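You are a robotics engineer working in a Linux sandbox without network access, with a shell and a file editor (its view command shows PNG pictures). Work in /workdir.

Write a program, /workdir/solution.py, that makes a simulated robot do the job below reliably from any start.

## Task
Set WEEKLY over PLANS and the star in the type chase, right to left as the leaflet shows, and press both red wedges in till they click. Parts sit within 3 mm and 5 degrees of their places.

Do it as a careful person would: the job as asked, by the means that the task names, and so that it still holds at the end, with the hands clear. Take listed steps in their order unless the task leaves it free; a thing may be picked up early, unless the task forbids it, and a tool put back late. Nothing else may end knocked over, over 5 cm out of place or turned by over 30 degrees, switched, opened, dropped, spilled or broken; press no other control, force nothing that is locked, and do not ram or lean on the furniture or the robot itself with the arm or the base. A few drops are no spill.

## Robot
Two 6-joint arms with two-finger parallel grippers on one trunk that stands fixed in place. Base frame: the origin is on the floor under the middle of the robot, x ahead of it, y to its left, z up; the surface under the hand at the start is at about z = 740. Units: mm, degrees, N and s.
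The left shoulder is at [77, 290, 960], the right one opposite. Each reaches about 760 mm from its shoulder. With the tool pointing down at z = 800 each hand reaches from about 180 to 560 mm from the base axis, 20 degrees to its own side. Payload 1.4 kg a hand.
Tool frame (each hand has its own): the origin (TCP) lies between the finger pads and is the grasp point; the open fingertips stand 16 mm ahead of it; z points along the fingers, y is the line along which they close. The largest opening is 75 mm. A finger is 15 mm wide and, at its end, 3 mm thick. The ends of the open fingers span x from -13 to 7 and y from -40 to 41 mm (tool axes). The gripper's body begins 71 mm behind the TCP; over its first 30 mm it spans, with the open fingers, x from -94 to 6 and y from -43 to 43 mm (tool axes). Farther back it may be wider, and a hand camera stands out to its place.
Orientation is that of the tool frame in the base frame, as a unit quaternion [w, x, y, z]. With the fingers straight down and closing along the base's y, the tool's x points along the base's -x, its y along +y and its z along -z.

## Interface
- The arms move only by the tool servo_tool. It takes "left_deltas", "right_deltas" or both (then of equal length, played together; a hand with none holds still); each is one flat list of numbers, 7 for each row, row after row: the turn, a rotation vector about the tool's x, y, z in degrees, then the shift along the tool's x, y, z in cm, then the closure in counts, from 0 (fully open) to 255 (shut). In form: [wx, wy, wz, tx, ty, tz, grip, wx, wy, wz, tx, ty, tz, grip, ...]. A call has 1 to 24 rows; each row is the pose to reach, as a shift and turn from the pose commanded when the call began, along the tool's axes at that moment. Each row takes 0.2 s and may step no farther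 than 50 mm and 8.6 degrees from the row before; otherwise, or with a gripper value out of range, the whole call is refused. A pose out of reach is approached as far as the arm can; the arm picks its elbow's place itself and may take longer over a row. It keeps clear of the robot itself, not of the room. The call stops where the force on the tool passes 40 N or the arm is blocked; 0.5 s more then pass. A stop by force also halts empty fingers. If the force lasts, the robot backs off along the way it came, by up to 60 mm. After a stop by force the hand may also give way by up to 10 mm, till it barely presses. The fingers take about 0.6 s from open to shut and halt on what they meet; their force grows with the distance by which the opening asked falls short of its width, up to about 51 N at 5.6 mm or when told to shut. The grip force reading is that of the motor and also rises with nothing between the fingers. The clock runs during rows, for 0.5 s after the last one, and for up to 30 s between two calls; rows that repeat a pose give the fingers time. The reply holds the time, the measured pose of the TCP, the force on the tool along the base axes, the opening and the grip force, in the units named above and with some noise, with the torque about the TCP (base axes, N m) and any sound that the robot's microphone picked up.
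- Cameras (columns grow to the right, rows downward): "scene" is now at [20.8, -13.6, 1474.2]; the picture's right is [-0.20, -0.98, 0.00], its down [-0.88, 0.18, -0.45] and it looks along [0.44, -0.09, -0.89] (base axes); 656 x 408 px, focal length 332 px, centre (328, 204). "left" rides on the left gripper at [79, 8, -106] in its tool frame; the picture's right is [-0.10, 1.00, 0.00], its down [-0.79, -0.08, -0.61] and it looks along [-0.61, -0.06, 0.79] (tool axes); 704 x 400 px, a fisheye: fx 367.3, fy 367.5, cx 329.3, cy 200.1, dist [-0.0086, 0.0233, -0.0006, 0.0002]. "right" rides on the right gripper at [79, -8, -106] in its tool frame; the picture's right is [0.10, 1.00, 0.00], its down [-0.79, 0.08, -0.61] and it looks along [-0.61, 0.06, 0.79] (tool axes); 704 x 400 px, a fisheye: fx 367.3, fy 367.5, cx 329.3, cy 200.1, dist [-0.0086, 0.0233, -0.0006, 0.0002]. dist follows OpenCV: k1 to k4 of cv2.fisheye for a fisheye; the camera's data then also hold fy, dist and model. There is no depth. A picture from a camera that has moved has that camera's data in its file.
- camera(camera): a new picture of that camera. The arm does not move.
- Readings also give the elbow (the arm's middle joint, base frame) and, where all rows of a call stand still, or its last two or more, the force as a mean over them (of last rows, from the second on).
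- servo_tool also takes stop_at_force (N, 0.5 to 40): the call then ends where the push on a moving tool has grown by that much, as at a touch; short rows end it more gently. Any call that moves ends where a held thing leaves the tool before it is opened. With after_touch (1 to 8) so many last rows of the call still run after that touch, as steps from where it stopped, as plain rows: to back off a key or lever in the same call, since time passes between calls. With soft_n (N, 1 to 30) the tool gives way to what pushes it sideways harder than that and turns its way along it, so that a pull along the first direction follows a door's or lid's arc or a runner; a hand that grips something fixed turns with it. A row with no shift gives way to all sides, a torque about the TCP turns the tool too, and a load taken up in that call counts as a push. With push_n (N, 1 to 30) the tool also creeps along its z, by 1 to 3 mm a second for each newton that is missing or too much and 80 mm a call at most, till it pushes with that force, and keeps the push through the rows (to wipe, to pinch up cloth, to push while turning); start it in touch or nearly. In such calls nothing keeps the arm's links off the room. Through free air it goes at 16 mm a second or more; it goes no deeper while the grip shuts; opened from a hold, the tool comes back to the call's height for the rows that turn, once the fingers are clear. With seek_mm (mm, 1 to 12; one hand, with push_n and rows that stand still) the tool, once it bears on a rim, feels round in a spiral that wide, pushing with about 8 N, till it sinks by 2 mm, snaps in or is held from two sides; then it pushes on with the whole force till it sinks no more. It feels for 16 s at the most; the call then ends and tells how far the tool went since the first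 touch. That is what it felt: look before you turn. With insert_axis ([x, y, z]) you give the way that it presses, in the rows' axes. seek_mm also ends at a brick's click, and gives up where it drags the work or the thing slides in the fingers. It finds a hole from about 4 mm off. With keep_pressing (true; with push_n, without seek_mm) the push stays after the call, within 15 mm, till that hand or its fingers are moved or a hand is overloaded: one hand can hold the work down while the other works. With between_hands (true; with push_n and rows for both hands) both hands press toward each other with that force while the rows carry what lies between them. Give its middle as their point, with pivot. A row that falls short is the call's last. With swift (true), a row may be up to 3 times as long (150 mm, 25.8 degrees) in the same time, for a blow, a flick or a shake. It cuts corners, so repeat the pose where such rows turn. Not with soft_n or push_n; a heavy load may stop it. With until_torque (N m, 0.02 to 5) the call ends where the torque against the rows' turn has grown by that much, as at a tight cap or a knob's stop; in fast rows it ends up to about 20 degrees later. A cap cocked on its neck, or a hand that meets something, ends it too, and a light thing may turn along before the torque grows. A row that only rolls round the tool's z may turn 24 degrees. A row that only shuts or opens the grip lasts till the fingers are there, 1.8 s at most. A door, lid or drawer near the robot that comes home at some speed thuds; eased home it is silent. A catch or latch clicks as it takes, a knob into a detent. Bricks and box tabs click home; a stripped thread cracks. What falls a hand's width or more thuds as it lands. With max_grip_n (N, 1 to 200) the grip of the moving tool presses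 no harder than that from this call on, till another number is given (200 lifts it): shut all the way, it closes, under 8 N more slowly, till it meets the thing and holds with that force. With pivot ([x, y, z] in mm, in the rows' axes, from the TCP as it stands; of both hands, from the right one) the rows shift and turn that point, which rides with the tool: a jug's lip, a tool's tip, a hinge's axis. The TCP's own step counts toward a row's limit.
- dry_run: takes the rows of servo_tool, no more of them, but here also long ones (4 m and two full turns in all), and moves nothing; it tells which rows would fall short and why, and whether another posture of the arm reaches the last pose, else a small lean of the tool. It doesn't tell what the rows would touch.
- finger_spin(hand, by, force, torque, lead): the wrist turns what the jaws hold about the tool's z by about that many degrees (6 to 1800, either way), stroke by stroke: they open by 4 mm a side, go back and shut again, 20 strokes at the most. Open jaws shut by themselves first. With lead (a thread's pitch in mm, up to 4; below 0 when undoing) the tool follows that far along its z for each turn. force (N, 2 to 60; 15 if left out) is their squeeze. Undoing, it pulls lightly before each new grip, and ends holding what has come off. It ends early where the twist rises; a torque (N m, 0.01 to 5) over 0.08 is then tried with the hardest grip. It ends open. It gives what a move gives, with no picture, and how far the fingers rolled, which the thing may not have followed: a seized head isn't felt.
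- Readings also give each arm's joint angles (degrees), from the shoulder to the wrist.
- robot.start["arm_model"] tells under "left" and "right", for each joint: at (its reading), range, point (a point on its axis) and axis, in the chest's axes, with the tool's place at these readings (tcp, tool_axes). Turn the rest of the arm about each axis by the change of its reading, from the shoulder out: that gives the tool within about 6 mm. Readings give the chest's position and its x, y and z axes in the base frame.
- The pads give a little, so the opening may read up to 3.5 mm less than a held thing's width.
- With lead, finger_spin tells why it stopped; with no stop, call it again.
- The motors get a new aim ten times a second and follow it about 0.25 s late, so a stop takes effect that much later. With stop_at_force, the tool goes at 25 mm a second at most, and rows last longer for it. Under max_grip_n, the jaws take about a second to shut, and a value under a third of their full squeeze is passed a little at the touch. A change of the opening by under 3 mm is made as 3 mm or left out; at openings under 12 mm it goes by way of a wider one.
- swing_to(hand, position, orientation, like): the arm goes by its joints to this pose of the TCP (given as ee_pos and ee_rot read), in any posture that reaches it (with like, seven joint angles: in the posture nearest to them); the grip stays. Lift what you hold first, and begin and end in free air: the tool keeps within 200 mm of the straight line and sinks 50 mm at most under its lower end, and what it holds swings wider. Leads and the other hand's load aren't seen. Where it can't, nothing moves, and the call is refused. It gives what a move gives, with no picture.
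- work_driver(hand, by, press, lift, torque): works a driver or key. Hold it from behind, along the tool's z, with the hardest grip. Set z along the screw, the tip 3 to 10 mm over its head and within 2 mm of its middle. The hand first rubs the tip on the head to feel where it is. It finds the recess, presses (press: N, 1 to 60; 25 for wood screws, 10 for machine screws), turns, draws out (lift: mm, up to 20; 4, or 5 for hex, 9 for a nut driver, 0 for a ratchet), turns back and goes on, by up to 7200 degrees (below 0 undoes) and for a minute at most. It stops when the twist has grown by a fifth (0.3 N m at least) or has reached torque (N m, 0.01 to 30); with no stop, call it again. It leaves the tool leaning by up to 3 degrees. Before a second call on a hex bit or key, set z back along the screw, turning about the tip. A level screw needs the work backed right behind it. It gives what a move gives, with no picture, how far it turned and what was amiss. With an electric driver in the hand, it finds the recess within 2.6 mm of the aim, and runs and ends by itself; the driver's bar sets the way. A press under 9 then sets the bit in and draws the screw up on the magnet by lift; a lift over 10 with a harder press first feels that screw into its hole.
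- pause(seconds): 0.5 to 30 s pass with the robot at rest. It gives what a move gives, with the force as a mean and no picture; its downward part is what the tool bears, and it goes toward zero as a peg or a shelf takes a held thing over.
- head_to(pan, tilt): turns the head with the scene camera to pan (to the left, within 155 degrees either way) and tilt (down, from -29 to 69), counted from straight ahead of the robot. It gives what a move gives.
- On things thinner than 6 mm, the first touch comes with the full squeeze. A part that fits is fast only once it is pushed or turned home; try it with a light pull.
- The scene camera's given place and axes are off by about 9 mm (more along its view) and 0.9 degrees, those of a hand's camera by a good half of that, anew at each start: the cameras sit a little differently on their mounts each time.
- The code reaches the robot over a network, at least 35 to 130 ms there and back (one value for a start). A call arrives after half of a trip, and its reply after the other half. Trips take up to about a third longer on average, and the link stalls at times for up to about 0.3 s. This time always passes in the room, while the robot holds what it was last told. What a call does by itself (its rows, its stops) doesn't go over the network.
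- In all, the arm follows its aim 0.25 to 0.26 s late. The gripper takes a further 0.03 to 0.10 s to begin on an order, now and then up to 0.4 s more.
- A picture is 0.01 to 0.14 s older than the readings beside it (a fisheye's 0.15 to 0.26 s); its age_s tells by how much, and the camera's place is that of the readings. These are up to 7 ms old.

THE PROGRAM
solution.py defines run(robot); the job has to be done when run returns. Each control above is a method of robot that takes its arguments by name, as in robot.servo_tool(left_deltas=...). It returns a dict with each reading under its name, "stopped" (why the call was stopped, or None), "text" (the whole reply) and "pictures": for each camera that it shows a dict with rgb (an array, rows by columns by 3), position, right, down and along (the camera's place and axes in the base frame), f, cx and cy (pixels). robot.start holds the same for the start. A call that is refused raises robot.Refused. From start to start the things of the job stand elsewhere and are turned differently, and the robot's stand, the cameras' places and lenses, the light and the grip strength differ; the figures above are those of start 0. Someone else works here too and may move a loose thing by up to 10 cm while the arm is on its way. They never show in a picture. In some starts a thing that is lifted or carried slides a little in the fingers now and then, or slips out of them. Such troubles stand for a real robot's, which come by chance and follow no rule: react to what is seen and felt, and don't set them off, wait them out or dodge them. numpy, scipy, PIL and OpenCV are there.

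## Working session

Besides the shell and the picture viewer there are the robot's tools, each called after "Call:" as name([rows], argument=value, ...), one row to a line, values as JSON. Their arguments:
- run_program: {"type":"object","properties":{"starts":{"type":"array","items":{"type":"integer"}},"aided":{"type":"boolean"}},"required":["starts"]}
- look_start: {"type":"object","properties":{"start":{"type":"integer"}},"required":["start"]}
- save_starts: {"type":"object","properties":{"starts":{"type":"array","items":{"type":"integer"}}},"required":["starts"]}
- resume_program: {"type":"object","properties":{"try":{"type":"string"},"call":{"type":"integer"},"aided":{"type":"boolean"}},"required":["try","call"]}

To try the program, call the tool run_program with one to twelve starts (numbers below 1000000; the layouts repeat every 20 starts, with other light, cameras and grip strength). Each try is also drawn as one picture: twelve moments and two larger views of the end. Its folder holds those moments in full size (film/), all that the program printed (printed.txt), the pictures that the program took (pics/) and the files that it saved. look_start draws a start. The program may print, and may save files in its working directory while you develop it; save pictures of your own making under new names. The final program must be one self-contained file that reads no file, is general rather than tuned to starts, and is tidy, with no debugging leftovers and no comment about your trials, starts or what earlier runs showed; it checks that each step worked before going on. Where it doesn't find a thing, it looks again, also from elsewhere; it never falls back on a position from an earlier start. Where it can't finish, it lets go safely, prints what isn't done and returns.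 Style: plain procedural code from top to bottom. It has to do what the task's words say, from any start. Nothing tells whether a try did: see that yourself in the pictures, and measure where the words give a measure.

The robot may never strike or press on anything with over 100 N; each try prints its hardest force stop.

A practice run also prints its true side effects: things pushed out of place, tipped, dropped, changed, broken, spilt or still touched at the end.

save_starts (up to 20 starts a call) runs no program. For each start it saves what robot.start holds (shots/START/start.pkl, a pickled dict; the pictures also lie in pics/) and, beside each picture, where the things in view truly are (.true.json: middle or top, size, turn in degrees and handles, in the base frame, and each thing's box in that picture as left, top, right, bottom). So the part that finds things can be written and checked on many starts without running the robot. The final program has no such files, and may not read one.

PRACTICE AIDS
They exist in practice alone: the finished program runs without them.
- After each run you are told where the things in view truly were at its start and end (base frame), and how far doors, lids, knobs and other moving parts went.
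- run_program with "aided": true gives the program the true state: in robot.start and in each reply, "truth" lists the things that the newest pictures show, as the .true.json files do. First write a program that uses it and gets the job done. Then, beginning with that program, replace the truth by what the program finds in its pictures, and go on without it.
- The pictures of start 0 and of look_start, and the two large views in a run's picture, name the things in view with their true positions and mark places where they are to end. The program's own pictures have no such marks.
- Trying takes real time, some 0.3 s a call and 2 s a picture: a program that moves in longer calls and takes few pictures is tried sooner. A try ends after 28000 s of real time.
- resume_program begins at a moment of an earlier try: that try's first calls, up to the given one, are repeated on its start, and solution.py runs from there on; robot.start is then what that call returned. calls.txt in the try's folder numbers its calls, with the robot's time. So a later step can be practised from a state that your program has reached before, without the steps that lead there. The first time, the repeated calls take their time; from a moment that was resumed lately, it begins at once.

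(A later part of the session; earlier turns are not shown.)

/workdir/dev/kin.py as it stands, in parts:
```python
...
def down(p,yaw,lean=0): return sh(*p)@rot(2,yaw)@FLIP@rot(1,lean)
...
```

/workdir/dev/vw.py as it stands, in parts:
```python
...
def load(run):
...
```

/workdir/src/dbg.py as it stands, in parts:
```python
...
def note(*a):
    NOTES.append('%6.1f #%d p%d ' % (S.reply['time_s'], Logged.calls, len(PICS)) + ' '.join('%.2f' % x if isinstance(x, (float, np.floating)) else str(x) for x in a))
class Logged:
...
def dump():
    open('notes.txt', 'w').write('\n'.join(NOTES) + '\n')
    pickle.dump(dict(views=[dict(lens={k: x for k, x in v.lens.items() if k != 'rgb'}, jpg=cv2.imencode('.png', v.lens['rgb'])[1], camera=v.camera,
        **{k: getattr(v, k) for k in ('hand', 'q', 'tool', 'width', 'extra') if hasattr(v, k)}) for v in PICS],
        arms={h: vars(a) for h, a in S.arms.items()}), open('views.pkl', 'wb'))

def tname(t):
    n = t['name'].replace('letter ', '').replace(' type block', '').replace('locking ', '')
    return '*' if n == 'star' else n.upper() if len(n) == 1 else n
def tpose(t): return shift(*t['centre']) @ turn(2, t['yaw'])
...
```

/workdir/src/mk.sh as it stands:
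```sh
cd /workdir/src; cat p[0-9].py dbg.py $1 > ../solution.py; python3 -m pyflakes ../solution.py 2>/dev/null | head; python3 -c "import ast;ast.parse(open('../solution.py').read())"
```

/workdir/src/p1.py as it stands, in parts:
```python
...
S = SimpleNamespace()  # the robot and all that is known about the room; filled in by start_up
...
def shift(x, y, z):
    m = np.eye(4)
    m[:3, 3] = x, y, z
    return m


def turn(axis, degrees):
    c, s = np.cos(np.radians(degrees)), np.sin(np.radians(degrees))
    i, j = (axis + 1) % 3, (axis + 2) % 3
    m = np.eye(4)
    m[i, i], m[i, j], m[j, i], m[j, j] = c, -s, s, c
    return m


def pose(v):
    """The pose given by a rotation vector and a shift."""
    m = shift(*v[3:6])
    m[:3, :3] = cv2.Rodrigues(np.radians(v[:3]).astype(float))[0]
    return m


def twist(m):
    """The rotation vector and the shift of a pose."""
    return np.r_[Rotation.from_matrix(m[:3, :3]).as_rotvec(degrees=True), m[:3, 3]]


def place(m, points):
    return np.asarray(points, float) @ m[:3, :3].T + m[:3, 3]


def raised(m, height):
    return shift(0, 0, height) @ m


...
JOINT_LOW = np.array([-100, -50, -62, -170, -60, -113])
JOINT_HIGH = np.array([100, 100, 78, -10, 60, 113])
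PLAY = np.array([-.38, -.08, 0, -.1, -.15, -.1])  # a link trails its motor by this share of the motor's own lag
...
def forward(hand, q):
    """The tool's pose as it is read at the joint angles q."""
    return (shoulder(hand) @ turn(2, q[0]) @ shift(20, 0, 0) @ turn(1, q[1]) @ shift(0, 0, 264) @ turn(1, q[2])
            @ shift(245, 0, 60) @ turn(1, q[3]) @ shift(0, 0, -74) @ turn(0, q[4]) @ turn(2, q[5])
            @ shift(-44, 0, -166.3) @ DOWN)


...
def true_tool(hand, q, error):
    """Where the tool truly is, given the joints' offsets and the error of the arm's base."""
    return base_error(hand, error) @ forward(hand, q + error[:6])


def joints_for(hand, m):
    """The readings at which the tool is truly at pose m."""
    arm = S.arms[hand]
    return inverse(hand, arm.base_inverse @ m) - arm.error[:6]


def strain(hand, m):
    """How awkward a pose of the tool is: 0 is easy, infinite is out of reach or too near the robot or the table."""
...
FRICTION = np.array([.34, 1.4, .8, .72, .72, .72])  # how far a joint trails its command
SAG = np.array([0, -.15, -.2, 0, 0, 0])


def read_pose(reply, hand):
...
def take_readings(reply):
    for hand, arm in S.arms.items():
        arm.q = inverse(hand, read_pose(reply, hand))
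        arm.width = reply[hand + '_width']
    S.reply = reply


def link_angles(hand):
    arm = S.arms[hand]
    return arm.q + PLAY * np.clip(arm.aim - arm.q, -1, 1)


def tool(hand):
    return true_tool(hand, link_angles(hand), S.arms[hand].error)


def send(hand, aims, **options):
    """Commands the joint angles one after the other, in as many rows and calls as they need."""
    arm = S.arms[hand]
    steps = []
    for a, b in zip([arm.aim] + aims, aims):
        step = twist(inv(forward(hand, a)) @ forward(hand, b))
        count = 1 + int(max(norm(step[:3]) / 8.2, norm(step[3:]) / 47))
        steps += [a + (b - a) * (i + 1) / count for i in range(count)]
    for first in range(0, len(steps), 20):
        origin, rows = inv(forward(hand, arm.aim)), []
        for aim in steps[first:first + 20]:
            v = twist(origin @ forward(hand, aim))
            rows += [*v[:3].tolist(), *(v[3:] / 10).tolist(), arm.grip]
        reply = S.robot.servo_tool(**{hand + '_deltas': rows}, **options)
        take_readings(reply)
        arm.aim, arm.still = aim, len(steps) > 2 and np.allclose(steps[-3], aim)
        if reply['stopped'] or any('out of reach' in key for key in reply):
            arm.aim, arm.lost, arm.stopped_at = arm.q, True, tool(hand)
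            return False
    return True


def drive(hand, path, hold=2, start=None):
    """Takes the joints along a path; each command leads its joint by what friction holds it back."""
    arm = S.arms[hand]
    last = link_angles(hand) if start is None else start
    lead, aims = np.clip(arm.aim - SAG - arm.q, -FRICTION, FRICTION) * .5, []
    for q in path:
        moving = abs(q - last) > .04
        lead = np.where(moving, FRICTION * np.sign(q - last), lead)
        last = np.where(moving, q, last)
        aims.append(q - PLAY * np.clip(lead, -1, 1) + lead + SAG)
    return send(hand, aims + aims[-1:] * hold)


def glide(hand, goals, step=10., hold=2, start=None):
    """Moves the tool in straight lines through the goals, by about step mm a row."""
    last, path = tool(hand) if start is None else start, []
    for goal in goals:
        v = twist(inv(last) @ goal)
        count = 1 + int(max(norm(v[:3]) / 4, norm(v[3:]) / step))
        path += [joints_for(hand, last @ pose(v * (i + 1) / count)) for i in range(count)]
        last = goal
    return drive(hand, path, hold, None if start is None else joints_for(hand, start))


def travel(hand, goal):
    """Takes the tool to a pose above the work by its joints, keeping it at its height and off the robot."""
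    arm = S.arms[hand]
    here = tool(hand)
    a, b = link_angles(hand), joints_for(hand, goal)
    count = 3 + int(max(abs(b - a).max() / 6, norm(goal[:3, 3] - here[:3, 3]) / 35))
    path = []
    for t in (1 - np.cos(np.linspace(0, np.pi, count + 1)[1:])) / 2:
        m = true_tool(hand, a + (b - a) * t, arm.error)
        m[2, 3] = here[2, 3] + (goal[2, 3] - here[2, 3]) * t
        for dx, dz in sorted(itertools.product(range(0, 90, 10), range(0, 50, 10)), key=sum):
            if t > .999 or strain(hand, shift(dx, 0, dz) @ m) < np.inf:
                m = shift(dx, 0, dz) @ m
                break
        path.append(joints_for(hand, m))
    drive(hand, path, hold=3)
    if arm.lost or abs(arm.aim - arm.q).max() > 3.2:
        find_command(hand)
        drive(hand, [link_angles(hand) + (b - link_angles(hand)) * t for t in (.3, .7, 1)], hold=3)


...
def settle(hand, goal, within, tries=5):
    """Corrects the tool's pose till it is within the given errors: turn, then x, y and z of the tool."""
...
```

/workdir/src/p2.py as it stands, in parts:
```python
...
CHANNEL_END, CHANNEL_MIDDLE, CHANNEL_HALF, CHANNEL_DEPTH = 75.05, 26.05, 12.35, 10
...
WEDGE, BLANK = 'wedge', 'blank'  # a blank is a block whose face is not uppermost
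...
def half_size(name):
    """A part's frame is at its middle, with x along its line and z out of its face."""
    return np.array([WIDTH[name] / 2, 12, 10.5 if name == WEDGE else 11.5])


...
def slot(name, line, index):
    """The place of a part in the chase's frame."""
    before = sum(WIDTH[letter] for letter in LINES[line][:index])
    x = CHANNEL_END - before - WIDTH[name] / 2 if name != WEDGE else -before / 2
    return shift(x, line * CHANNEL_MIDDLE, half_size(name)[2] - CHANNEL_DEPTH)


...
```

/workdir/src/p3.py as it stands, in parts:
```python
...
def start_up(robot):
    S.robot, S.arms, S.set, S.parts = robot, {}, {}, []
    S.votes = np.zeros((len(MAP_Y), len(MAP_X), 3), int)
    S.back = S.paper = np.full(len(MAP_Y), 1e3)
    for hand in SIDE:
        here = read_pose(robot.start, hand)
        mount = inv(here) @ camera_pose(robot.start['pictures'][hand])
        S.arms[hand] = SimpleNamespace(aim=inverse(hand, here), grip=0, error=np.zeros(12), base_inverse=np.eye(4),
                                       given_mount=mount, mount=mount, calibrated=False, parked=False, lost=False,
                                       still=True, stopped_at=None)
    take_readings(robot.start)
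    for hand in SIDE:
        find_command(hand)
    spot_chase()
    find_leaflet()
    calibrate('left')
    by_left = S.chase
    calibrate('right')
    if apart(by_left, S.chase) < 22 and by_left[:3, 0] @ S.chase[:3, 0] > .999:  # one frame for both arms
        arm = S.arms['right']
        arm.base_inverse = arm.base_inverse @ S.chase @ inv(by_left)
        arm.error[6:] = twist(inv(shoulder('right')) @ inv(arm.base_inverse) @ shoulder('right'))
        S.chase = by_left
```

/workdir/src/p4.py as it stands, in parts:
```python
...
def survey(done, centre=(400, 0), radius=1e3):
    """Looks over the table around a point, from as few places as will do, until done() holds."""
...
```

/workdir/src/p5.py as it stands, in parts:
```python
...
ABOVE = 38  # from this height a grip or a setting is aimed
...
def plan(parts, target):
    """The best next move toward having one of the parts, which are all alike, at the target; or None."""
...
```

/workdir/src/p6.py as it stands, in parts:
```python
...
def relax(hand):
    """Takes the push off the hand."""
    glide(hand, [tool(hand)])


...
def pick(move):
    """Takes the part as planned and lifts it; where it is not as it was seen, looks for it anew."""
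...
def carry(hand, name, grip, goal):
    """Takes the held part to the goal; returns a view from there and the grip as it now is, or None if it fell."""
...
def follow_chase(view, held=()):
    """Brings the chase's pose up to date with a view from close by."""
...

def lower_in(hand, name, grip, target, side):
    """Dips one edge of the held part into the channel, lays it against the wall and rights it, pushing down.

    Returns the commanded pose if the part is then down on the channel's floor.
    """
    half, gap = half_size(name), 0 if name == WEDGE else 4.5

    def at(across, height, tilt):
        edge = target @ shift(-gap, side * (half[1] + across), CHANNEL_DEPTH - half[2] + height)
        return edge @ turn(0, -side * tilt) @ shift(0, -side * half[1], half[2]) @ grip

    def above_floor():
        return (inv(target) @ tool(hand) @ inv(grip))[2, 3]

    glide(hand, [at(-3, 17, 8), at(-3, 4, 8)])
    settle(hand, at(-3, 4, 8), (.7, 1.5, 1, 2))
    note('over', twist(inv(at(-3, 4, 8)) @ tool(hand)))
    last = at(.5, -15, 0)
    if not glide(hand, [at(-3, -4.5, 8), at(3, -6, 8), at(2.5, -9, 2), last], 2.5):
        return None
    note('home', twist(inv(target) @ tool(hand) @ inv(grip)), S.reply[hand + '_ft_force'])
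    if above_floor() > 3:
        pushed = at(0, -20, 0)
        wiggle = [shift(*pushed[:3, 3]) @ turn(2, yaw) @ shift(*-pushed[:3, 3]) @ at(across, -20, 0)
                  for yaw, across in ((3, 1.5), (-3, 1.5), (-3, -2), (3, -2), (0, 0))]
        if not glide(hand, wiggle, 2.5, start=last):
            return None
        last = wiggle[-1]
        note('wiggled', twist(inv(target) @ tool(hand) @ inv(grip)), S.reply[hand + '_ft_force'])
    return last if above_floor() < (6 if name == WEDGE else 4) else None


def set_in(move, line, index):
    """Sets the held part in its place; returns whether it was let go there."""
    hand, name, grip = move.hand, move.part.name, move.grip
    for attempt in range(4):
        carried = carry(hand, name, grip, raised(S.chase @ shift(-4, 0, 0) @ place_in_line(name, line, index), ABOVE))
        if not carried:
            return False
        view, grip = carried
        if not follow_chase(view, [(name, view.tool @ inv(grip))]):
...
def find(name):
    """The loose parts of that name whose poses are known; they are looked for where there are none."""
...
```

```bash
cd /workdir/src; cat >> dbg.py <<'E'

def snap(tag):
    st = {k: v for k, v in vars(S).items() if k not in ('robot', 'reply', 'arms')}
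    st['arms'] = {}
    for h, a in S.arms.items():
        b = SimpleNamespace(**vars(a))
        if hasattr(a, 'open_view'):
            o = a.open_view
            b.open_view = SimpleNamespace(lens={k: x for k, x in o.lens.items() if k != 'rgb'}, hidden=o.hidden, room=o.room.astype(np.float16), camera=o.camera, hand=h)
        st['arms'][h] = b
    import gzip
    pickle.dump(st, gzip.open('snap_%s_%d.pkl.gz' % (tag, Logged.calls), 'wb', 1))
def unsnap(robot, path):
    import gzip
    vars(S).update(pickle.load(gzip.open(path)))
    S.robot = robot
    Logged.calls = int(path.split('_')[-1].split('.')[0])
    take_readings(robot.start)
E
cat > x3.py <<'E'

def both(tag, hand, name, grip, home, target, shot=False):
    if shot: S.robot.camera(camera=hand)
    T = [t for t in S.truth if tname(t) == name]
    held = tool(hand) @ inv(grip)
    t = min(T, key=lambda t: norm(held[:3, 3] - t['centre'])) if T else None
    C = [t for t in S.truth if tname(t) == 'type chase']
    tt = twist(inv(raised(tpose(C[0]), 10) @ home) @ tpose(t))[2:] if t and C else ''
    note(tag, twist(inv(target) @ held), 'T', tt, t and t['tilt'], t and t['foot_top_z'], 'F', inv(target)[:3, :3] @ S.reply[hand + '_ft_force'])

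def run_job(robot):
    start_up(robot)
    survey(all_found)
    snap('surveyed')
    name, line, index = 'L', 1, 4
    S.trail = None
    parts = [p for p in find(name) if p.pose[1, 3] < 0]
    move = plan(parts, S.chase @ slot(name, line, index))
    note(move.hand, pick(move))
    hand, grip = move.hand, move.grip
    home = slot(name, line, index)
    view, grip = carry(hand, name, grip, raised(S.chase @ shift(-4, 0, 0) @ home, ABOVE))
    S.bench = hand, name, grip
    snap('held')
    for side in 1, -1:
        view, grip = carry(hand, name, grip, raised(S.chase @ shift(-4, 0, 0) @ home, ABOVE))
        follow_chase(view, [(name, view.tool @ inv(grip))])
        target = S.chase @ home
        half, gap = half_size(name), 4.5
        def at(across, height, tilt):
            edge = target @ shift(-gap, side * (half[1] + across), CHANNEL_DEPTH - half[2] + height)
            return edge @ turn(0, -side * tilt) @ shift(0, -side * half[1], half[2]) @ grip
        glide(hand, [at(-3, 17, 8), at(-3, 4, 8)])
        settle(hand, at(-3, 4, 8), (.7, 1.5, 1, 2))
        last = None
        both('over', hand, name, grip, home, target, True)
        for a in (-3, -4.5, 8), (3, -6, 8), (2.5, -9, 2), (.5, -15, 0):
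            glide(hand, [at(*a)], 2.5, start=last)
            last = at(*a)
            note('   cmd', twist(inv(target) @ last @ inv(grip)))
            both(str(a), hand, name, grip, home, target)
            both(str(a), hand, name, grip, home, target, True)
        relax(hand)
E
sh mk.sh x3.py
```

```text
(no output)
```

Call:
run_program(starts=[10], aided=true)

```text
start 10: the program ran to its end; ended at 252 s after 122 calls; force stops 0; side effects: ty is still touched; picture: runs/011_start10/film.png
truly, at the start (base frame, mm): type chase middle [380.0, -7.0, 750.0], turned 39.0 degrees; letter w type block middle [325.0, 207.0, 758.0], turned -130.0 degrees; letter e type block middle [447.0, -384.0, 758.0], turned 92.0 degrees; letter e type block middle [425.0, 170.0, 758.0], turned -74.0 degrees; letter k type block middle [311.0, -314.0, 758.0], turned 63.0 degrees; letter l type block middle [396.0, -379.0, 758.0], turned -20.0 degrees; letter y type block middle [204.0, 317.0, 758.0], turned 157.0 degrees; letter p type block middle [409.0, 216.0, 758.0], turned 57.0 degrees; letter l type block middle [292.0, -425.0, 758.0], turned 29.0 degrees; letter a type block middle [401.0, -432.0, 758.0], turned -35.0 degrees; letter n type block middle [418.0, 261.0, 758.0], turned -84.0 degrees; letter s type block middle [295.0, -222.0, 758.0], turned -9.0 degrees; star type block middle [338.0, 343.0, 758.0], turned -21.0 degrees; locking wedge middle [296.0, 359.0, 755.0], turned -52.0 degrees; locking wedge middle [221.0, 197.0, 756.0], turned 14.0 degrees; letter r type block middle [246.0, -400.0, 758.0], turned -96.0 degrees
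truly, at the end (base frame, mm): type chase middle [380.0, -7.0, 750.0], turned 39.0 degrees; letter w type block middle [325.0, 207.0, 758.0], turned -130.0 degrees; letter e type block middle [425.0, 170.0, 758.0], turned -74.0 degrees; letter l type block middle [342.0, -3.0, 772.0], turned 39.0 degrees; letter y type block middle [204.0, 317.0, 758.0], turned 157.0 degrees; letter p type block middle [409.0, 216.0, 758.0], turned 57.0 degrees; letter l type block middle [292.0, -425.0, 758.0], turned 29.0 degrees; letter a type block middle [401.0, -432.0, 758.0], turned -35.0 degrees; letter n type block middle [418.0, 261.0, 758.0], turned -84.0 degrees; letter s type block middle [295.0, -222.0, 758.0], turned -9.0 degrees; star type block middle [338.0, 343.0, 758.0], turned -21.0 degrees; locking wedge middle [296.0, 359.0, 755.0], turned -52.0 degrees; locking wedge middle [221.0, 197.0, 756.0], turned 14.0 degrees; letter t type block middle [249.0, 339.0, 758.0], turned -98.0 degrees; first type tray middle [321.0, 262.0, 745.0], turned -94.0 degrees; type leaflet middle [627.0, -29.0, 873.0], turned -87.0 degrees
```

```bash
cd /workdir; ls runs/011_start10; sed -n '/^.*right True/,$p' runs/011_start10/notes.txt | cut -c1-200
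```

```text
calls.txt
film
film.png
notes.txt
pics
printed.txt
snap_held_93.pkl.gz
snap_surveyed_84.pkl.gz
solution.py
views.pkl
 216.6 #90 p31 right True
 221.9 #93 p32 inhand 0.40 [ 0.1 -0.8  0.  -0.5 -0.6 -0.2] 0.46 [ 0.  -2.6 -0.  -1.8 -0.7  1.7] T[[-0.9  1.9 -0.5 -2. ] tilt 0]
 224.0 #95 p33 inhand 0.50 [ 0.  -0.6 -0.  -0.3 -0.1  0.5] 0.57 [-0.  -1.9  0.  -1.4 -0.2  2.1] T[[-0.7  2.3  0.5 -0.8] tilt 0]
 224.0 #95 p33 chase 0.62 183.99 [ 0.1  0.2  0.  -0.4 -0.2  0.4] [0.1 0.1 0.1]
 227.6 #98 p33 over [-7.6  0.2 -0.1 -4.3 -0.3 16.4] T [-0.  -3.5 -1.2 14.5] 8 [763.0, 790.0] F [ 1.4 -0.5  0.9]
 229.6 #99 p33    cmd [-8.   0.  -0.  -4.5 -1.3  7.1]
 229.6 #99 p33 (-3, -4.5, 8) [-7.7 -0.1 -0.1 -3.2 -1.  10. ] T [-0.  -2.8 -1.8  8.5] 8 [757.0, 784.0] F [-0.2 -0.5  3.6]
 229.6 #100 p33 (-3, -4.5, 8) [-7.7 -0.1 -0.1 -3.2 -1.  10. ] T [-0.  -2.8 -1.8  8.5] 8 [757.0, 784.0] F [-0.2 -0.5  3.6]
 231.3 #101 p33    cmd [-8.   0.  -0.  -4.5  4.7  5.6]
 231.3 #101 p33 (3, -6, 8) [-8.  -0.2 -0.3 -3.7  1.9  9.6] T [-0.  -3.8  1.6  8.5] 8 [756.0, 783.0] F [-4.3 -2.4  2.6]
 231.3 #102 p33 (3, -6, 8) [-8.  -0.2 -0.3 -3.7  1.9  9.6] T [-0.  -3.8  1.6  8.5] 8 [756.0, 783.0] F [-4.3 -2.4  2.6]
 233.1 #103 p33    cmd [-2.  -0.  -0.  -4.5  2.9  1.4]
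 233.1 #103 p33 (2.5, -9, 2) [-2.9  0.3  0.3 -4.7  0.8  2.1] T [ 1.  -4.5  0.8  0.5] 4 [750.0, 775.0] F [5.9 1.2 0. ]
 233.1 #104 p33 (2.5, -9, 2) [-2.9  0.3  0.3 -4.7  0.8  2.1] T [ 1.  -4.5  0.8  0.5] 4 [750.0, 775.0] F [5.9 1.2 0. ]
 234.8 #105 p33    cmd [-0.  -0.  -0.  -4.5  0.5 -5. ]
 234.8 #105 p33 (0.5, -15, 0) [-0.2  0.5  0.4 -4.3  0.5  1.2] T [ 1.  -3.7  0.2  0.5] 2 [750.0, 774.0] F [2.8 0.4 7.6]
 234.8 #106 p33 (0.5, -15, 0) [-0.2  0.5  0.4 -4.3  0.5  1.2] T [ 1.  -3.7  0.2  0.5] 2 [750.0, 774.0] F [2.8 0.4 7.6]
 239.4 #110 p34 inhand 0.57 [ 0.  -0.4 -0.  -0.2 -0.   0.5] 0.61 [ 0.  -1.2 -0.  -0.8 -0.1  1.3] T[[-0.9  3.4  0.8 -1.7] tilt 2]
 239.4 #110 p34 chase 0.60 176.29 [ 0.   0.2 -0.  -1.1 -0.3 -0.3] [0.1 0.1 0.1]
 243.0 #113 p34 over [ 7.4 -0.1  0.  -4.1  0.1 16.6] T [ 1.  -4.3 -0.6 14.5] 7 [763.0, 790.0] F [-0.5  0.4  0.1]
 245.0 #114 p34    cmd [ 8.  -0.   0.  -4.5  1.3  7.1]
 245.0 #114 p34 (-3, -4.5, 8) [ 8.  -0.2  0.1 -3.1  0.2 10.4] T [ 1.  -3.7  0.2  8.5] 8 [757.0, 784.0] F [ 0.7 -0.1  4.9]
 245.0 #115 p34 (-3, -4.5, 8) [ 8.  -0.2  0.1 -3.1  0.2 10.4] T [ 1.  -3.7  0.2  8.5] 8 [757.0, 784.0] F [ 0.7 -0.1  4.9]
 246.7 #116 p34    cmd [ 8.  -0.   0.  -4.5 -4.7  5.6]
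 246.7 #116 p34 (3, -6, 8) [ 8.9 -0.3  0.1 -3.2  1.3 10. ] T [ 1.  -3.7  0.2  8.5] 9 [756.0, 784.0] F [2.7 1.  5.4]
 246.7 #117 p34 (3, -6, 8) [ 8.9 -0.3  0.1 -3.2  1.3 10. ] T [ 1.  -3.7  0.2  8.5] 9 [756.0, 784.0] F [2.7 1.  5.4]
 248.5 #118 p34    cmd [ 2.   0.  -0.  -4.5 -2.9  1.4]
 248.5 #118 p34 (2.5, -9, 2) [ 3.3 -0.3 -0.  -3.2  1.5 11.2] T [-0.  -3.7  0.2  9.5] 4 [759.0, 784.0] F [-6.4 -0.3  3.9]
 248.5 #119 p34 (2.5, -9, 2) [ 3.3 -0.3 -0.  -3.2  1.5 11.2] T [-0.  -3.7  0.2  9.5] 4 [759.0, 784.0] F [-6.4 -0.3  3.9]
 250.2 #120 p34    cmd [ 0.  -0.   0.  -4.5 -0.5 -5. ]
 250.2 #120 p34 (0.5, -15, 0) [ 1.1 -0.3 -0.3 -2.4  2.  11.4] T [-0.  -3.8  1.6 10.5] 2 [760.0, 784.0] F [-5.8 -0.5  7.2]
 250.2 #121 p34 (0.5, -15, 0) [ 1.1 -0.3 -0.3 -2.4  2.  11.4] T [-0.  -3.8  1.6 10.5] 2 [760.0, 784.0] F [-5.8 -0.5  7.2]
```

```bash
cd /workdir/src; cat > x4.py <<'E'

def both(tag, hand, name, grip, home, target):
    T = [t for t in S.truth if tname(t) == name]
    held = tool(hand) @ inv(grip)
    t = min(T, key=lambda t: norm(held[:3, 3] - t['centre'])) if T else None
    C = [t for t in S.truth if tname(t) == 'type chase']
    tt = twist(inv(raised(tpose(C[0]), 10) @ home) @ tpose(t))[2:] if t and C else ''
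    note(tag, twist(inv(target) @ held), 'T', tt, t and t['tilt'], t and t['foot_top_z'], 'F', inv(target)[:3, :3] @ S.reply[hand + '_ft_force'], C[0]['centre'], C[0]['yaw'])
    LOG.append((S.arms[hand].aim.copy(), S.arms[hand].q.copy(), S.reply[hand + '_ft_force'], S.reply[hand + '_moment']))
LOG = []
STIFF = np.array([80, 80, 80, 10, 10, 10]) * np.pi / 180
def lean_for(hand, q, force, point):
    m = forward(hand, q)
    p = place(inv(true_tool(hand, q, S.arms[hand].error)), point)
    J = np.stack([(place(true_tool(hand, q + .1 * e, S.arms[hand].error), p) - point) / np.radians(.1) / 1000 for e in np.eye(6)], 1)
    return J.T @ force / STIFF

def run_job(robot):
    unsnap(robot, '/workdir/runs/011_start10/snap_held_93.pkl.gz')
    hand, name, grip = S.bench
    line, index = 1, 4
    home = slot(name, line, index)
    view, grip = carry(hand, name, grip, raised(S.chase @ shift(-4, 0, 0) @ home, ABOVE))
    follow_chase(view, [(name, view.tool @ inv(grip))])
    target = S.chase @ home
    side = 1
    half, gap = half_size(name), 4.5
    def at(across, height, tilt):
        edge = target @ shift(-gap, side * (half[1] + across), CHANNEL_DEPTH - half[2] + height)
        return edge @ turn(0, -side * tilt) @ shift(0, -side * half[1], half[2]) @ grip
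    glide(hand, [at(-3, 17, 8), at(-3, 4, 8)])
    settle(hand, at(-3, 4, 8), (.7, 1.5, 1, 2))
    last = None
    for a in (-3, -4.5, 8), (3, -6, 8), (2.5, -9, 2), (.5, -13, 0):
        glide(hand, [at(*a)], 2.5, start=last)
        last = at(*a)
        both(str(a), hand, name, grip, home, target)
    q = link_angles(hand)
    point = place(tool(hand) @ inv(grip), [0, 0, -6])
    for f in [(0, 0, -1), (0, 2, -1), (0, 4, -1), (0, 0, -1), (0, -2, -1), (0, -4, -1), (0, -6, -1), (0, -8, -1), (0, 0, -1), (0, 0, -10), (0, 0, -20), (0, 0, -1), (0, 6, -1), (0, 8, -1), (0, 0, -1), (1, 0, -1), (2, 0, -1), (3, 0, -1), (0, 0, -1)]:
        aim = q + SAG + lean_for(hand, q, target[:3, :3] @ f, point)
        a0 = S.arms[hand].aim
        send(hand, [a0 + (aim - a0) * t for t in (.33, .67, 1, 1, 1, 1)])
        both(str(f), hand, name, grip, home, target)
    pickle.dump(LOG, open('log.pkl', 'wb'))
E
sh mk.sh x4.py
```

```text
(no output)
```

Call:
resume_program(try="011_start10", call=93, aided=true)

```text
start 10: the program ran to its end; ended at 270 s after 28 calls; force stops 0; side effects: ty is still touched; picture: runs/012_start10/film.png
truly, at the start (base frame, mm): type chase middle [380.0, -7.0, 750.0], turned 39.0 degrees; letter w type block middle [325.0, 207.0, 758.0], turned -130.0 degrees; letter e type block middle [447.0, -384.0, 758.0], turned 92.0 degrees; letter e type block middle [425.0, 170.0, 758.0], turned -74.0 degrees; letter k type block middle [311.0, -314.0, 758.0], turned 63.0 degrees; letter l type block middle [396.0, -379.0, 758.0], turned -20.0 degrees; letter y type block middle [204.0, 317.0, 758.0], turned 157.0 degrees; letter p type block middle [409.0, 216.0, 758.0], turned 57.0 degrees; letter l type block middle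 [292.0, -425.0, 758.0], turned 29.0 degrees; letter a type block middle [401.0, -432.0, 758.0], turned -35.0 degrees; letter n type block middle [418.0, 261.0, 758.0], turned -84.0 degrees; letter s type block middle [295.0, -222.0, 758.0], turned -9.0 degrees; star type block middle [338.0, 343.0, 758.0], turned -21.0 degrees; locking wedge middle [296.0, 359.0, 755.0], turned -52.0 degrees; locking wedge middle [221.0, 197.0, 756.0], turned 14.0 degrees; letter r type block middle [246.0, -400.0, 758.0], turned -96.0 degrees
truly, at the end (base frame, mm): type chase middle [380.0, -7.0, 750.0], turned 39.0 degrees; letter w type block middle [325.0, 207.0, 758.0], turned -130.0 degrees; letter e type block middle [447.0, -384.0, 758.0], turned 92.0 degrees; letter e type block middle [425.0, 170.0, 758.0], turned -74.0 degrees; letter k type block middle [311.0, -314.0, 758.0], turned 63.0 degrees; letter l type block middle [346.0, -1.0, 762.0], turned 40.0 degrees; letter y type block middle [204.0, 317.0, 758.0], turned 157.0 degrees; letter p type block middle [409.0, 216.0, 758.0], turned 57.0 degrees; letter l type block middle [292.0, -425.0, 758.0], turned 29.0 degrees; letter a type block middle [401.0, -432.0, 758.0], turned -35.0 degrees; letter n type block middle [418.0, 261.0, 758.0], turned -84.0 degrees; letter s type block middle [295.0, -222.0, 758.0], turned -9.0 degrees; star type block middle [338.0, 343.0, 758.0], turned -21.0 degrees; locking wedge middle [296.0, 359.0, 755.0], turned -52.0 degrees; locking wedge middle [221.0, 197.0, 756.0], turned 14.0 degrees; letter t type block middle [249.0, 339.0, 758.0], turned -98.0 degrees
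```

```bash
cd /workdir; export OMP_NUM_THREADS=1; cut -c1-200 runs/012_start10/notes.txt; python3 - <<'E'
import pickle, numpy as np, sys
src=''.join(open('/workdir/src/p%d.py'%i).read() for i in (1,2)); exec(src)
L=pickle.load(open('/workdir/runs/012_start10/log.pkl','rb'))
np.set_printoptions(precision=3,suppress=True)
D=[];T=[]
for aim,q,F,M in L:
    m=forward('right',q)
    J=[]
    for e in np.eye(6):
        m2=forward('right',q+.01*e)
        J.append(np.r_[(m2[:3,3]-m[:3,3])/1000/np.radians(.01), Rotation.from_matrix(m2[:3,:3]@m[:3,:3].T).as_rotvec()/np.radians(.01)])
    T.append(-np.array(J)@np.r_[F,M]); D.append(np.radians(aim-q))
D=np.array(D);T=np.array(T)
for i in range(6):
    p=np.polyfit(D[:,i],T[:,i],1); print(i,p,np.std(np.polyval(p,D[:,i])-T[:,i]),np.degrees(np.ptp(D[:,i])))
E
```

```text
 223.8 #95 p1 inhand 0.48 [ 0.  -0.3 -0.  -0.2 -0.1  0.3] 0.53 [ 0.  -1.7 -0.  -1.1 -0.1  1.6] T[[-0.5  1.9  0.8 -0.8] tilt 1]
 223.8 #95 p1 chase 0.63 185.33 [ 0.   0.2  0.  -0.5 -0.1  0.3] [0.1 0.1 0.1]
 230.5 #99 p1 (-3, -4.5, 8) [-8.1 -0.2 -0.2 -2.7 -2.   9.9] T [-0.  -3.4 -2.6  8.5] 8 [757.0, 784.0] F [0.2 0.4 3.3] [380.0, -7.0, 750.0] 39.00
 232.1 #100 p1 (3, -6, 8) [-8.2 -0.2 -0.4 -3.2  1.8  9.5] T [-0.  -3.8  1.6  8.5] 9 [756.0, 783.0] F [-3.1 -1.6  1.4] [380.0, -7.0, 750.0] 39.00
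 233.8 #101 p1 (2.5, -9, 2) [-2.8  0.3  0.2 -5.6 -0.   1.9] T [ 1.  -5.9  0.7  0.5] 4 [750.0, 775.0] F [6.1 0.9 0. ] [380.0, -7.0, 750.0] 39.00
 235.4 #102 p1 (0.5, -13, 0) [-0.3  0.6  0.3 -5.7  0.4  1.2] T [ 1.  -5.9  0.7  0.5] 2 [750.0, 774.0] F [3.5 0.6 5.9] [380.0, -7.0, 750.0] 39.00
 237.2 #103 p1 (0, 0, -1) [-0.3  0.7  0.3 -5.6  0.3  1.4] T [ 1.  -5.9  0.7  0.5] 2 [750.0, 774.0] F [-0.9  0.8  1.3] [380.0, -7.0, 750.0] 39.00
 239.1 #104 p1 (0, 2, -1) [-0.   0.7  0.4 -5.7  1.4  1.6] T [ 1.  -5.9  0.7  0.5] 2 [750.0, 774.0] F [-1.7 -1.2 -0.6] [380.0, -7.0, 750.0] 39.00
 240.9 #105 p1 (0, 4, -1) [ 0.1  0.7  0.3 -5.5  0.5  1.7] T [ 1.  -5.9  0.7  0.5] 2 [750.0, 774.0] F [-4.  -4.3 -0.3] [380.0, -7.0, 750.0] 39.00
 242.7 #106 p1 (0, 0, -1) [-0.1  0.6  0.2 -5.3  0.2  1.4] T [ 1.  -5.1  0.   0.5] 2 [750.0, 774.0] F [-2.9 -0.2 -0.1] [380.0, -7.0, 750.0] 39.00
 244.6 #107 p1 (0, -2, -1) [-0.5  0.5  0.3 -5.5 -0.5  1.8] T [ 1.  -5.1  0.   0.5] 2 [750.0, 774.0] F [-1.3  0.5  1.6] [380.0, -7.0, 750.0] 39.00
 246.4 #108 p1 (0, -4, -1) [-0.6  0.5  0.4 -5.4 -0.   1.7] T [ 1.  -5.1  0.   0.5] 2 [750.0, 774.0] F [-1.5  2.9  0.4] [380.0, -7.0, 750.0] 39.00
 248.2 #109 p1 (0, -6, -1) [-0.6  0.5  0.6 -5.2 -0.3  1.6] T [ 1.  -5.1  0.   0.5] 2 [750.0, 774.0] F [0.4 4.6 0.4] [380.0, -7.0, 750.0] 39.00
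 250.0 #110 p1 (0, -8, -1) [-0.9  0.6  0.4 -5.4 -1.3  1.2] T [ 1.  -5.1  0.   0.5] 2 [750.0, 774.0] F [-0.2  6.7 -0.2] [380.0, -7.0, 750.0] 39.00
 251.8 #111 p1 (0, 0, -1) [-0.5  0.5  0.4 -5.   0.3  1.7] T [ 1.  -5.1  0.   0.5] 2 [750.0, 774.0] F [0.5 0.3 0.2] [380.0, -7.0, 750.0] 39.00
 253.7 #112 p1 (0, 0, -10) [-0.4  0.5  0.4 -5.   0.3  0.6] T [ 1.  -5.1  0.   0.5] 2 [750.0, 774.0] F [0.7 0.3 8. ] [380.0, -7.0, 750.0] 39.00
 255.5 #113 p1 (0, 0, -20) [-0.4  0.5  0.4 -5.1  0.6 -0.8] T [ 1.  -5.1  0.   0.5] 1 [750.0, 773.0] F [ 2.   0.4 17.5] [380.0, -7.0, 750.0] 39.00
 257.3 #114 p1 (0, 0, -1) [-0.3  0.5  0.4 -5.2  0.3  1.2] T [ 1.  -5.1  0.   0.5] 1 [750.0, 774.0] F [-2.5 -0.4  1.5] [380.0, -7.0, 750.0] 39.00
 259.2 #115 p1 (0, 6, -1) [ 0.1  0.4  0.2 -4.7  1.   1.5] T [ 1.  -5.1  0.   0.5] 1 [750.0, 774.0] F [-0.6 -4.9  0.6] [380.0, -7.0, 750.0] 39.00
 261.0 #116 p1 (0, 8, -1) [ 0.2  0.5  0.2 -4.8  1.9  1.5] T [ 1.  -5.1  0.   0.5] 1 [750.0, 774.0] F [-0.1 -7.2  0.6] [380.0, -7.0, 750.0] 39.00
 262.9 #117 p1 (0, 0, -1) [-0.2  0.5  0.3 -5.   0.5  1. ] T [ 1.  -5.1  0.   0.5] 1 [750.0, 774.0] F [-1.6  0.1  0.4] [380.0, -7.0, 750.0] 39.00
 264.7 #118 p1 (1, 0, -1) [-0.2  0.2  0.3 -3.9  0.6  1.3] T [ 1.  -4.5  0.8  0.5] 1 [750.0, 774.0] F [-2.1 -0.3  0.4] [380.0, -7.0, 750.0] 39.00
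 266.5 #119 p1 (2, 0, -1) [-0.2 -0.1  0.3 -2.3  0.9  1. ] T [ 1.  -2.3  0.3  0.5] 1 [750.0, 774.0] F [-2.8 -0.1  0.5] [380.0, -7.0, 750.0] 39.00
 268.3 #120 p1 (3, 0, -1) [-0.3 -1.5  0.3  4.8  0.4  0.9] T [1.  4.1 0.3 0.5] 1 [750.0, 774.0] F [-3.4  0.3  0.2] [380.0, -7.0, 750.0] 39.00
 270.1 #121 p1 (0, 0, -1) [-0.4 -0.6  0.4  0.7  0.5  1.8] T [1.  1.3 0.  0.5] 1 [751.0, 774.0] F [-1.1 -0.4  0.2] [380.0, -7.0, 750.0] 39.00
0 [76.354 -0.017] 0.26707578065666565 3.93690675184628
1 [67.361  0.029] 0.8879803402233646 6.771725129913256
2 [96.89  -0.333] 0.5186283909867264 2.990226305398666
3 [ 0.712 -0.246] 0.5150684911358644 5.223483360569894
4 [ 9.245 -0.035] 0.10177319731609157 15.840438702218208
5 [9.095 0.014] 0.024997274120456936 2.9695715041079307
```

```bash
cd /workdir/src; python3 - <<'E'
import re
s=open('p1.py').read()
old=s[s.index('def drive('):s.index('def glide(')]
new='''def drive(hand, path, hold=2, start=None, leans=None):
    """Takes the joints along a path; each command leads its joint by what friction holds it back."""
    arm = S.arms[hand]
    last = link_angles(hand) if start is None else start
    lead, aims = np.clip(arm.aim - SAG - arm.q, -FRICTION, FRICTION) * .5, []
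    for q, lean in zip(path, leans or itertools.repeat(0)):
        moving = abs(q - last) > .04
        lead = np.where(moving, FRICTION * np.sign(q - last), lead)
        last = np.where(moving, q, last)
        aims.append(np.clip(q - PLAY * np.clip(lead + lean, -1, 1) + lead + lean + SAG, JOINT_LOW - 2, JOINT_HIGH + 2))
    return send(hand, aims + aims[-1:] * hold)


'''
s=s.replace(old,new)
s=s.replace('def travel(','''def bear(hand, stages, point, rows=3):
    """Takes the tool from the first stage (pose, force) through the others, pushing at a point (tool axes)."""
    error, path, leans = S.arms[hand].error, [], []
    for (a, first), (b, second) in zip(stages, stages[1:]):
        for t in np.arange(1, rows + 1) / rows:
            q = joints_for(hand, a @ pose(twist(inv(a) @ b) * t))
            levers = np.array([place(true_tool(hand, q + e, error), point) for e in np.eye(6) * .1])
            levers = (levers - place(true_tool(hand, q, error), point)) / np.radians(.1)
            path.append(q)
            leans.append(levers @ (first + (second - first) * t) / STIFFNESS)
    return drive(hand, path, 2, joints_for(hand, stages[0][0]), leans)


def travel(''')
s=s.replace("SAG = np.array([0, -.15, -.2, 0, 0, 0])\n","SAG = np.array([0, -.15, -.2, 0, 0, 0])\nSTIFFNESS = np.array([1400, 1400, 1400, 175, 175, 175])  # N mm for each degree that a joint is off its command\n")
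s=s.replace("""        arm.aim, arm.still = aim, len(steps) > 2 and np.allclose(steps[-3], aim)
""","""        arm.aim, arm.still = aim, len(steps) > 2 and np.allclose(steps[-3], aim)
        S.clicks += 'snap' in reply['text']
""")
open('p1.py','w').write(s)
s=open('p3.py').read()
s=s.replace("S.robot, S.arms, S.set, S.parts = robot, {}, {}, []","S.robot, S.arms, S.set, S.parts, S.clicks = robot, {}, {}, [], 0")
open('p3.py','w').write(s)
E
python3 - <<'E'
import pickle
d=pickle.load(open('/workdir/shots/10/start.pkl','rb'))
print([ (j['range']) for j in d['arm_model']['right']['joints']] if 'joints' in d['arm_model']['right'] else d['arm_model']['right'])
print(d.keys())
E
```

```text
{'at': [-24.25, 6.68, 0.0, 103.78, 70.76, 90.77, -23.56], 'range': [[-148.0, 173.0], [-88.0, 118.0], [0.0, 0.0], [2.0, 175.0], [-88.0, 88.0], [2.0, 178.0], [-118.0, 118.0]], 'point': [[60.0, -300.0, -40.9], [78.2, -308.2, 0.0], [78.2, -308.2, 0.0], [106.2, -320.8, 262.2], [334.7, -423.7, 232.8], [369.2, -439.3, 158.0], [332.3, -423.2, 123.5]], 'axis': [[0.0, 0.0, 1.0], [0.4107, 0.9118, 0.0], [0.0, 0.0, 0.0], [0.4107, 0.9118, 0.0], [0.4107, 0.9118, 0.0], [-0.9116, 0.4106, 0.0212], [-0.0248, -0.0036, -0.9997]], 'slides': [False, False, False, False, False, False, False], 'tcp': [285.1, -423.1, -6.3], 'tool_axes': [[-0.9996, 0.0118, 0.0248], [0.0117, 0.9999, -0.0039], [-0.0248, -0.0036, -0.9997]]}
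dict_keys(['stopped', 'text', 'time_s', 'left_ee_pos', 'left_ee_rot', 'left_ft_force', 'left_moment', 'left_width', 'left_finger_force', 'left_joint angles', 'left_elbow', 'right_ee_pos', 'right_ee_rot', 'right_ft_force', 'right_moment', 'right_width', 'right_finger_force', 'right_joint angles', 'right_elbow', 'chest position', 'chest axes', 'head pan, tilt', 'pictures', 'arm_model'])
```

```bash
cd /workdir/src; sed -i 's/JOINT_LOW - 2, JOINT_HIGH + 2/JOINT_LOW - 4, JOINT_HIGH + 4/' p1.py; python3 - <<'E'
s=open('p6.py').read()
old=s[s.index('def lower_in('):s.index('def set_in(')]
new='''def lower_in(hand, name, grip, target, side):
    """Dips one edge of the held part into the channel, lays it against the wall and rights it, pushing down.

    Returns the last stage (pose, force) if the part is then down on the channel's floor.
    """
    half, gap = half_size(name), 0 if name == WEDGE else 4.5
    foot = place(inv(grip), [0, 0, CHANNEL_DEPTH / 2 - half[2]])

    def stage(across, height, tilt, against=0, down=0, yaw=0):
        edge = target @ shift(-gap, side * (half[1] + across), CHANNEL_DEPTH - half[2] + height) @ turn(2, yaw)
        return (edge @ turn(0, -side * tilt) @ shift(0, -side * half[1], half[2]) @ grip,
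                target[:3, :3] @ [0, side * against, -down])

    def above_floor():
        return (inv(target) @ tool(hand) @ inv(grip))[2, 3]

    over, seated = stage(-4, 4, 9), stage(0, -10, 0, 0, 5)
    glide(hand, [stage(-4, 17, 9)[0], over[0]])
    settle(hand, over[0], (.7, 1.5, 1.5, 2))
    note('over', twist(inv(over[0]) @ tool(hand)))
    if not bear(hand, [over, stage(-4, -3, 9, 0, 1), stage(0, -3.5, 9, 6, 1), stage(0, -5, 5, 6, 3),
                       stage(0, -10, 1, 3, 5), seated], foot):
        return None
    note('home', twist(inv(target) @ tool(hand) @ inv(grip)), S.reply[hand + '_ft_force'])
    if above_floor() > 3.5:
        rocking = [stage(0, -10, 0, against, 6, yaw) for against, yaw in ((1, 2.5), (1, -2.5), (-2, -2.5), (-2, 2.5))]
        if not bear(hand, [seated] + rocking + [seated], foot):
            return None
        note('wiggled', twist(inv(target) @ tool(hand) @ inv(grip)), S.reply[hand + '_ft_force'])
    return seated if above_floor() < (6 if name == WEDGE else 4) else None


'''
s=s.replace(old,new)
open('p6.py','w').write(s)
E
cat > x5.py <<'E'

def both(tag, hand, name, grip, home, target):
    T = [t for t in S.truth if tname(t) == name]
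    held = tool(hand) @ inv(grip)
    t = min(T, key=lambda t: norm(held[:3, 3] - t['centre'])) if T else None
    C = [t for t in S.truth if tname(t) == 'type chase']
    tt = twist(inv(raised(tpose(C[0]), 10) @ home) @ tpose(t))[2:] if t and C else ''
    note(tag, twist(inv(target) @ held), 'T', tt, t and t['tilt'], t and t['foot_top_z'], C[0]['centre'], C[0]['yaw'])

def bench(hand, name, grip, trials):
    for line, index, side, err in trials:
        home = slot(name, line, index)
        if strain(hand, S.chase @ home @ grip) > 10: note('skip', line, index); continue
        view, grip = carry(hand, name, grip, raised(S.chase @ shift(-4, 0, 0) @ home, ABOVE))
        follow_chase(view, [(name, view.tool @ inv(grip))])
        target = S.chase @ home
        last = lower_in(hand, name, grip, target @ pose(np.array([0, 0, err[0], 0, err[1], err[2]], float)), side)
        both('RES %s %s %s %s %s' % (line, index, side, err, last is not None), hand, name, grip, home, target)
        relax(hand)

def run_job(robot):
    unsnap(robot, '/workdir/runs/011_start10/snap_held_93.pkl.gz'); S.clicks = 0
    hand, name, grip = S.bench
    errs = [(0, 0, 0), (0, 2, 0), (0, -2, 0), (1.5, 0, 2), (-1.5, 0, -2), (0, 1.5, 3)]
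    bench(hand, name, grip, [(line, index, side, e) for line, index in ((1, 4), (-1, 1)) for side in (1, -1) for e in errs])
E
sh mk.sh x5.py
```

```text
(no output)
```

Call:
resume_program(try="011_start10", call=93, aided=true)

```text
start 10: the program ran to its end; ended at 371 s after 82 calls; force stops 0; side effects: ty is still touched; picture: runs/013_start10/film.png
truly, at the start (base frame, mm): type chase middle [380.0, -7.0, 750.0], turned 39.0 degrees; letter w type block middle [325.0, 207.0, 758.0], turned -130.0 degrees; letter e type block middle [447.0, -384.0, 758.0], turned 92.0 degrees; letter e type block middle [425.0, 170.0, 758.0], turned -74.0 degrees; letter k type block middle [311.0, -314.0, 758.0], turned 63.0 degrees; letter l type block middle [396.0, -379.0, 758.0], turned -20.0 degrees; letter y type block middle [204.0, 317.0, 758.0], turned 157.0 degrees; letter p type block middle [409.0, 216.0, 758.0], turned 57.0 degrees; letter l type block middle [292.0, -425.0, 758.0], turned 29.0 degrees; letter a type block middle [401.0, -432.0, 758.0], turned -35.0 degrees; letter n type block middle [418.0, 261.0, 758.0], turned -84.0 degrees; letter s type block middle [295.0, -222.0, 758.0], turned -9.0 degrees; star type block middle [338.0, 343.0, 758.0], turned -21.0 degrees; locking wedge middle [296.0, 359.0, 755.0], turned -52.0 degrees; locking wedge middle [221.0, 197.0, 756.0], turned 14.0 degrees; letter r type block middle [246.0, -400.0, 758.0], turned -96.0 degrees
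truly, at the end (base frame, mm): type chase middle [380.0, -7.0, 750.0], turned 39.0 degrees; letter w type block middle [325.0, 207.0, 758.0], turned -130.0 degrees; letter e type block middle [447.0, -384.0, 758.0], turned 92.0 degrees; letter e type block middle [425.0, 170.0, 758.0], turned -74.0 degrees; letter l type block middle [342.0, -4.0, 762.0], turned 39.0 degrees; letter y type block middle [204.0, 317.0, 758.0], turned 157.0 degrees; letter p type block middle [409.0, 216.0, 758.0], turned 57.0 degrees; letter l type block middle [292.0, -425.0, 758.0], turned 29.0 degrees; letter a type block middle [401.0, -432.0, 758.0], turned -35.0 degrees; letter n type block middle [418.0, 261.0, 758.0], turned -84.0 degrees; letter s type block middle [295.0, -222.0, 758.0], turned -9.0 degrees; star type block middle [338.0, 343.0, 758.0], turned -21.0 degrees; locking wedge middle [296.0, 359.0, 755.0], turned -52.0 degrees; locking wedge middle [221.0, 197.0, 756.0], turned 14.0 degrees; letter t type block middle [249.0, 339.0, 758.0], turned -98.0 degrees; first type tray middle [321.0, 262.0, 745.0], turned -94.0 degrees
```

```bash
cd /workdir; grep -E "RES|wigg|!!|skip" runs/013_start10/notes.txt | cut -c1-170; grep inhand runs/013_start10/notes.txt | cut -c1-170
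```

```text
 231.5 #98 p1 RES 1 4 1 (0, 0, 0) True [-0.1 -0.   0.2 -3.9  0.1  0.8] T [ 1.  -4.5  0.8  0.5] 1 [750.0, 774.0] [380.0, -7.0, 750.0] 39.00
 243.6 #105 p2 RES 1 4 1 (0, 2, 0) True [-0.5 -0.1  0.2 -3.9  1.   1.2] T [ 1.  -4.5  0.8  0.5] 2 [750.0, 774.0] [380.0, -7.0, 750.0] 39.00
 255.7 #112 p3 RES 1 4 1 (0, -2, 0) True [ 0.1 -0.1  0.7 -4.4  0.8  1.9] T [ 1.  -5.1  0.   0.5] 2 [750.0, 774.0] [380.0, -7.0, 750.0] 39.00
 267.9 #119 p4 RES 1 4 1 (1.5, 0, 2) True [-0.2 -0.1  1.7 -4.4  1.3  1.9] T [ 2.  -4.5  0.8  0.5] 2 [750.0, 774.0] [380.0, -7.0, 750.0] 39.00
 282.9 #126 p5 wiggled [ 0.1 -0.2  0.3 -3.1 -0.1  3.9] [3.1, 2.6, 4.6]
 282.9 #126 p5 RES 1 4 1 (-1.5, 0, -2) True [ 0.1 -0.2 -1.2 -3.1 -0.   1.9] T [-1.  -3.7  0.2  0.5] 2 [750.0, 774.0] [380.0, -7.0, 750.0] 39.00
 293.8 #132 p6 RES 1 4 1 (0, 1.5, 3) True [-0.5 -0.2  0.4 -3.7  0.7  2.2] T [ 1.  -3.7  0.2  0.5] 2 [750.0, 774.0] [380.0, -7.0, 750.0] 39.00
 304.7 #138 p7 RES 1 4 -1 (0, 0, 0) True [ 0.3 -0.  -0.1 -3.8  0.5  2.5] T [-0.  -3.7  0.2  0.5] 3 [750.0, 774.0] [380.0, -7.0, 750.0] 39.00
 315.6 #144 p8 RES 1 4 -1 (0, 2, 0) True [-0.3 -0.2 -0.  -2.8  0.7  2.3] T [-0.  -2.9 -0.4  0.5] 2 [750.0, 774.0] [380.0, -7.0, 750.0] 39.00
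 331.4 #154 p9 RES 1 4 -1 (0, -2, 0) True [ 0.4 -0.1 -0.3 -3.5  1.8  2.2] T [-0.  -2.9 -0.4  0.5] 3 [750.0, 774.0] [380.0, -7.0, 750.0] 39.00
 343.6 #161 p10 RES 1 4 -1 (1.5, 0, 2) True [ 0.   0.2  1.5 -4.6  1.2  2.1] T [ 2.  -4.3 -0.6  0.5] 3 [750.0, 774.0] [380.0, -7.0, 750.0] 39.00
 358.6 #168 p11 wiggled [ 0.  -0.1  0.1 -2.9  1.1  4. ] [-1.6, -0.8, 7.2]
 358.6 #168 p11 RES 1 4 -1 (-1.5, 0, -2) False [ 0.  -0.1 -1.4 -2.9  1.1  2. ] T [-1.  -2.3  0.3  0.5] 2 [750.0, 774.0] [380.0, -7.0, 750.0] 39.00
 369.4 #174 p12 RES 1 4 -1 (0, 1.5, 3) True [ 0.1  0.  -0.4 -4.1  0.5  2.6] T [-0.  -3.7  0.2  0.5] 3 [750.0, 774.0] [380.0, -7.0, 750.0] 39.00
 370.7 #175 p12 skip -1 1
 370.7 #175 p12 skip -1 1
 370.7 #175 p12 skip -1 1
 370.7 #175 p12 skip -1 1
 370.7 #175 p12 skip -1 1
 370.7 #175 p12 skip -1 1
 370.7 #175 p12 skip -1 1
 370.7 #175 p12 skip -1 1
 370.7 #175 p12 skip -1 1
 370.7 #175 p12 skip -1 1
 370.7 #175 p12 skip -1 1
 370.7 #175 p12 skip -1 1
 223.8 #95 p1 inhand 0.44 [ 0.  -0.3 -0.  -0.1 -0.1  0.2] 0.48 [ 0.  -1.9 -0.  -1.4 -0.2  2.1] T[[-0.5  2.   0.5 -0.9] tilt 1]
 236.0 #102 p2 inhand 0.54 [ 0.  -0.6 -0.  -0.3 -0.   0.4] 0.58 [ 0.  -1.5 -0.  -1.1 -0.1  1.6] T[[-0.9  2.9  1.8 -1.6] tilt 1]
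 248.1 #109 p3 inhand 0.49 [ 0.  -0.4 -0.  -0.2 -0.   0.4] 0.53 [-0.  -1.2 -0.  -0.8 -0.   1.3] T[[-1.1  3.1  1.  -1.7] tilt 2]
 260.2 #116 p4 inhand 0.52 [-0.  -0.3  0.  -0.2 -0.   0.4] 0.55 [-0.  -1.3  0.  -0.7 -0.   1.2] T[[-0.6  2.6  1.3 -2.1] tilt 2]
 272.4 #123 p5 inhand 0.51 [ 0.  -0.  -0.  -0.1 -0.   0.1] 0.52 [-0.  -0.7 -0.  -0.5 -0.1  0.8] T[[-1.   3.2  0.8 -3.1] tilt 3]
 287.4 #130 p6 inhand 0.54 [-0.  -0.1 -0.  -0.1  0.   0.1] 0.55 [-0.1 -0.9  0.  -0.4  0.   0.7] T[[-0.8  3.2  0.6 -3.2] tilt 2]
 298.3 #136 p7 inhand 0.60 [ 0.  -0.2  0.  -0.2 -0.   0.2] 0.61 [-0.  -0.5  0.  -0.5 -0.   0.7] T[[-0.1  3.7  0.8 -2.3] tilt 3]
 309.2 #142 p8 inhand 0.51 [ 0.   0.1 -0.  -0.  -0.  -0. ] 0.50 [ 0.   0.4 -0.   0.3 -0.  -0.5] T[[-0.6  3.8  1.4 -3.1] tilt 3]
 320.1 #148 p9 inhand 0.57 [-0.  -0.1 -0.  -0.   0.   0.1] 0.57 [-0.  -0.7 -0.  -0.3  0.   0.5] T[[-0.7  4.4  2.1 -3.1] tilt 3]
 335.9 #158 p10 inhand 0.53 [-0.  -0.2 -0.  -0.  -0.   0. ] 0.53 [ 0.   0.  -0.   0.2 -0.  -0.4] T[[-0.6  3.4  1.5 -3.7] tilt 3]
 348.1 #165 p11 inhand 0.49 [-0.   0.1 -0.  -0.   0.   0.1] 0.50 [-0.  -0.4 -0.  -0.4 -0.   0.8] T[[-0.8  3.3  1.8 -3.4] tilt 3]
 363.1 #172 p12 inhand 0.56 [-0.  -0.3 -0.  -0.   0.  -0. ] 0.57 [-0.  -0.8  0.  -0.4 -0.   0.5] T[[-0.6  4.2  0.8 -3. ] tilt 3]
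```

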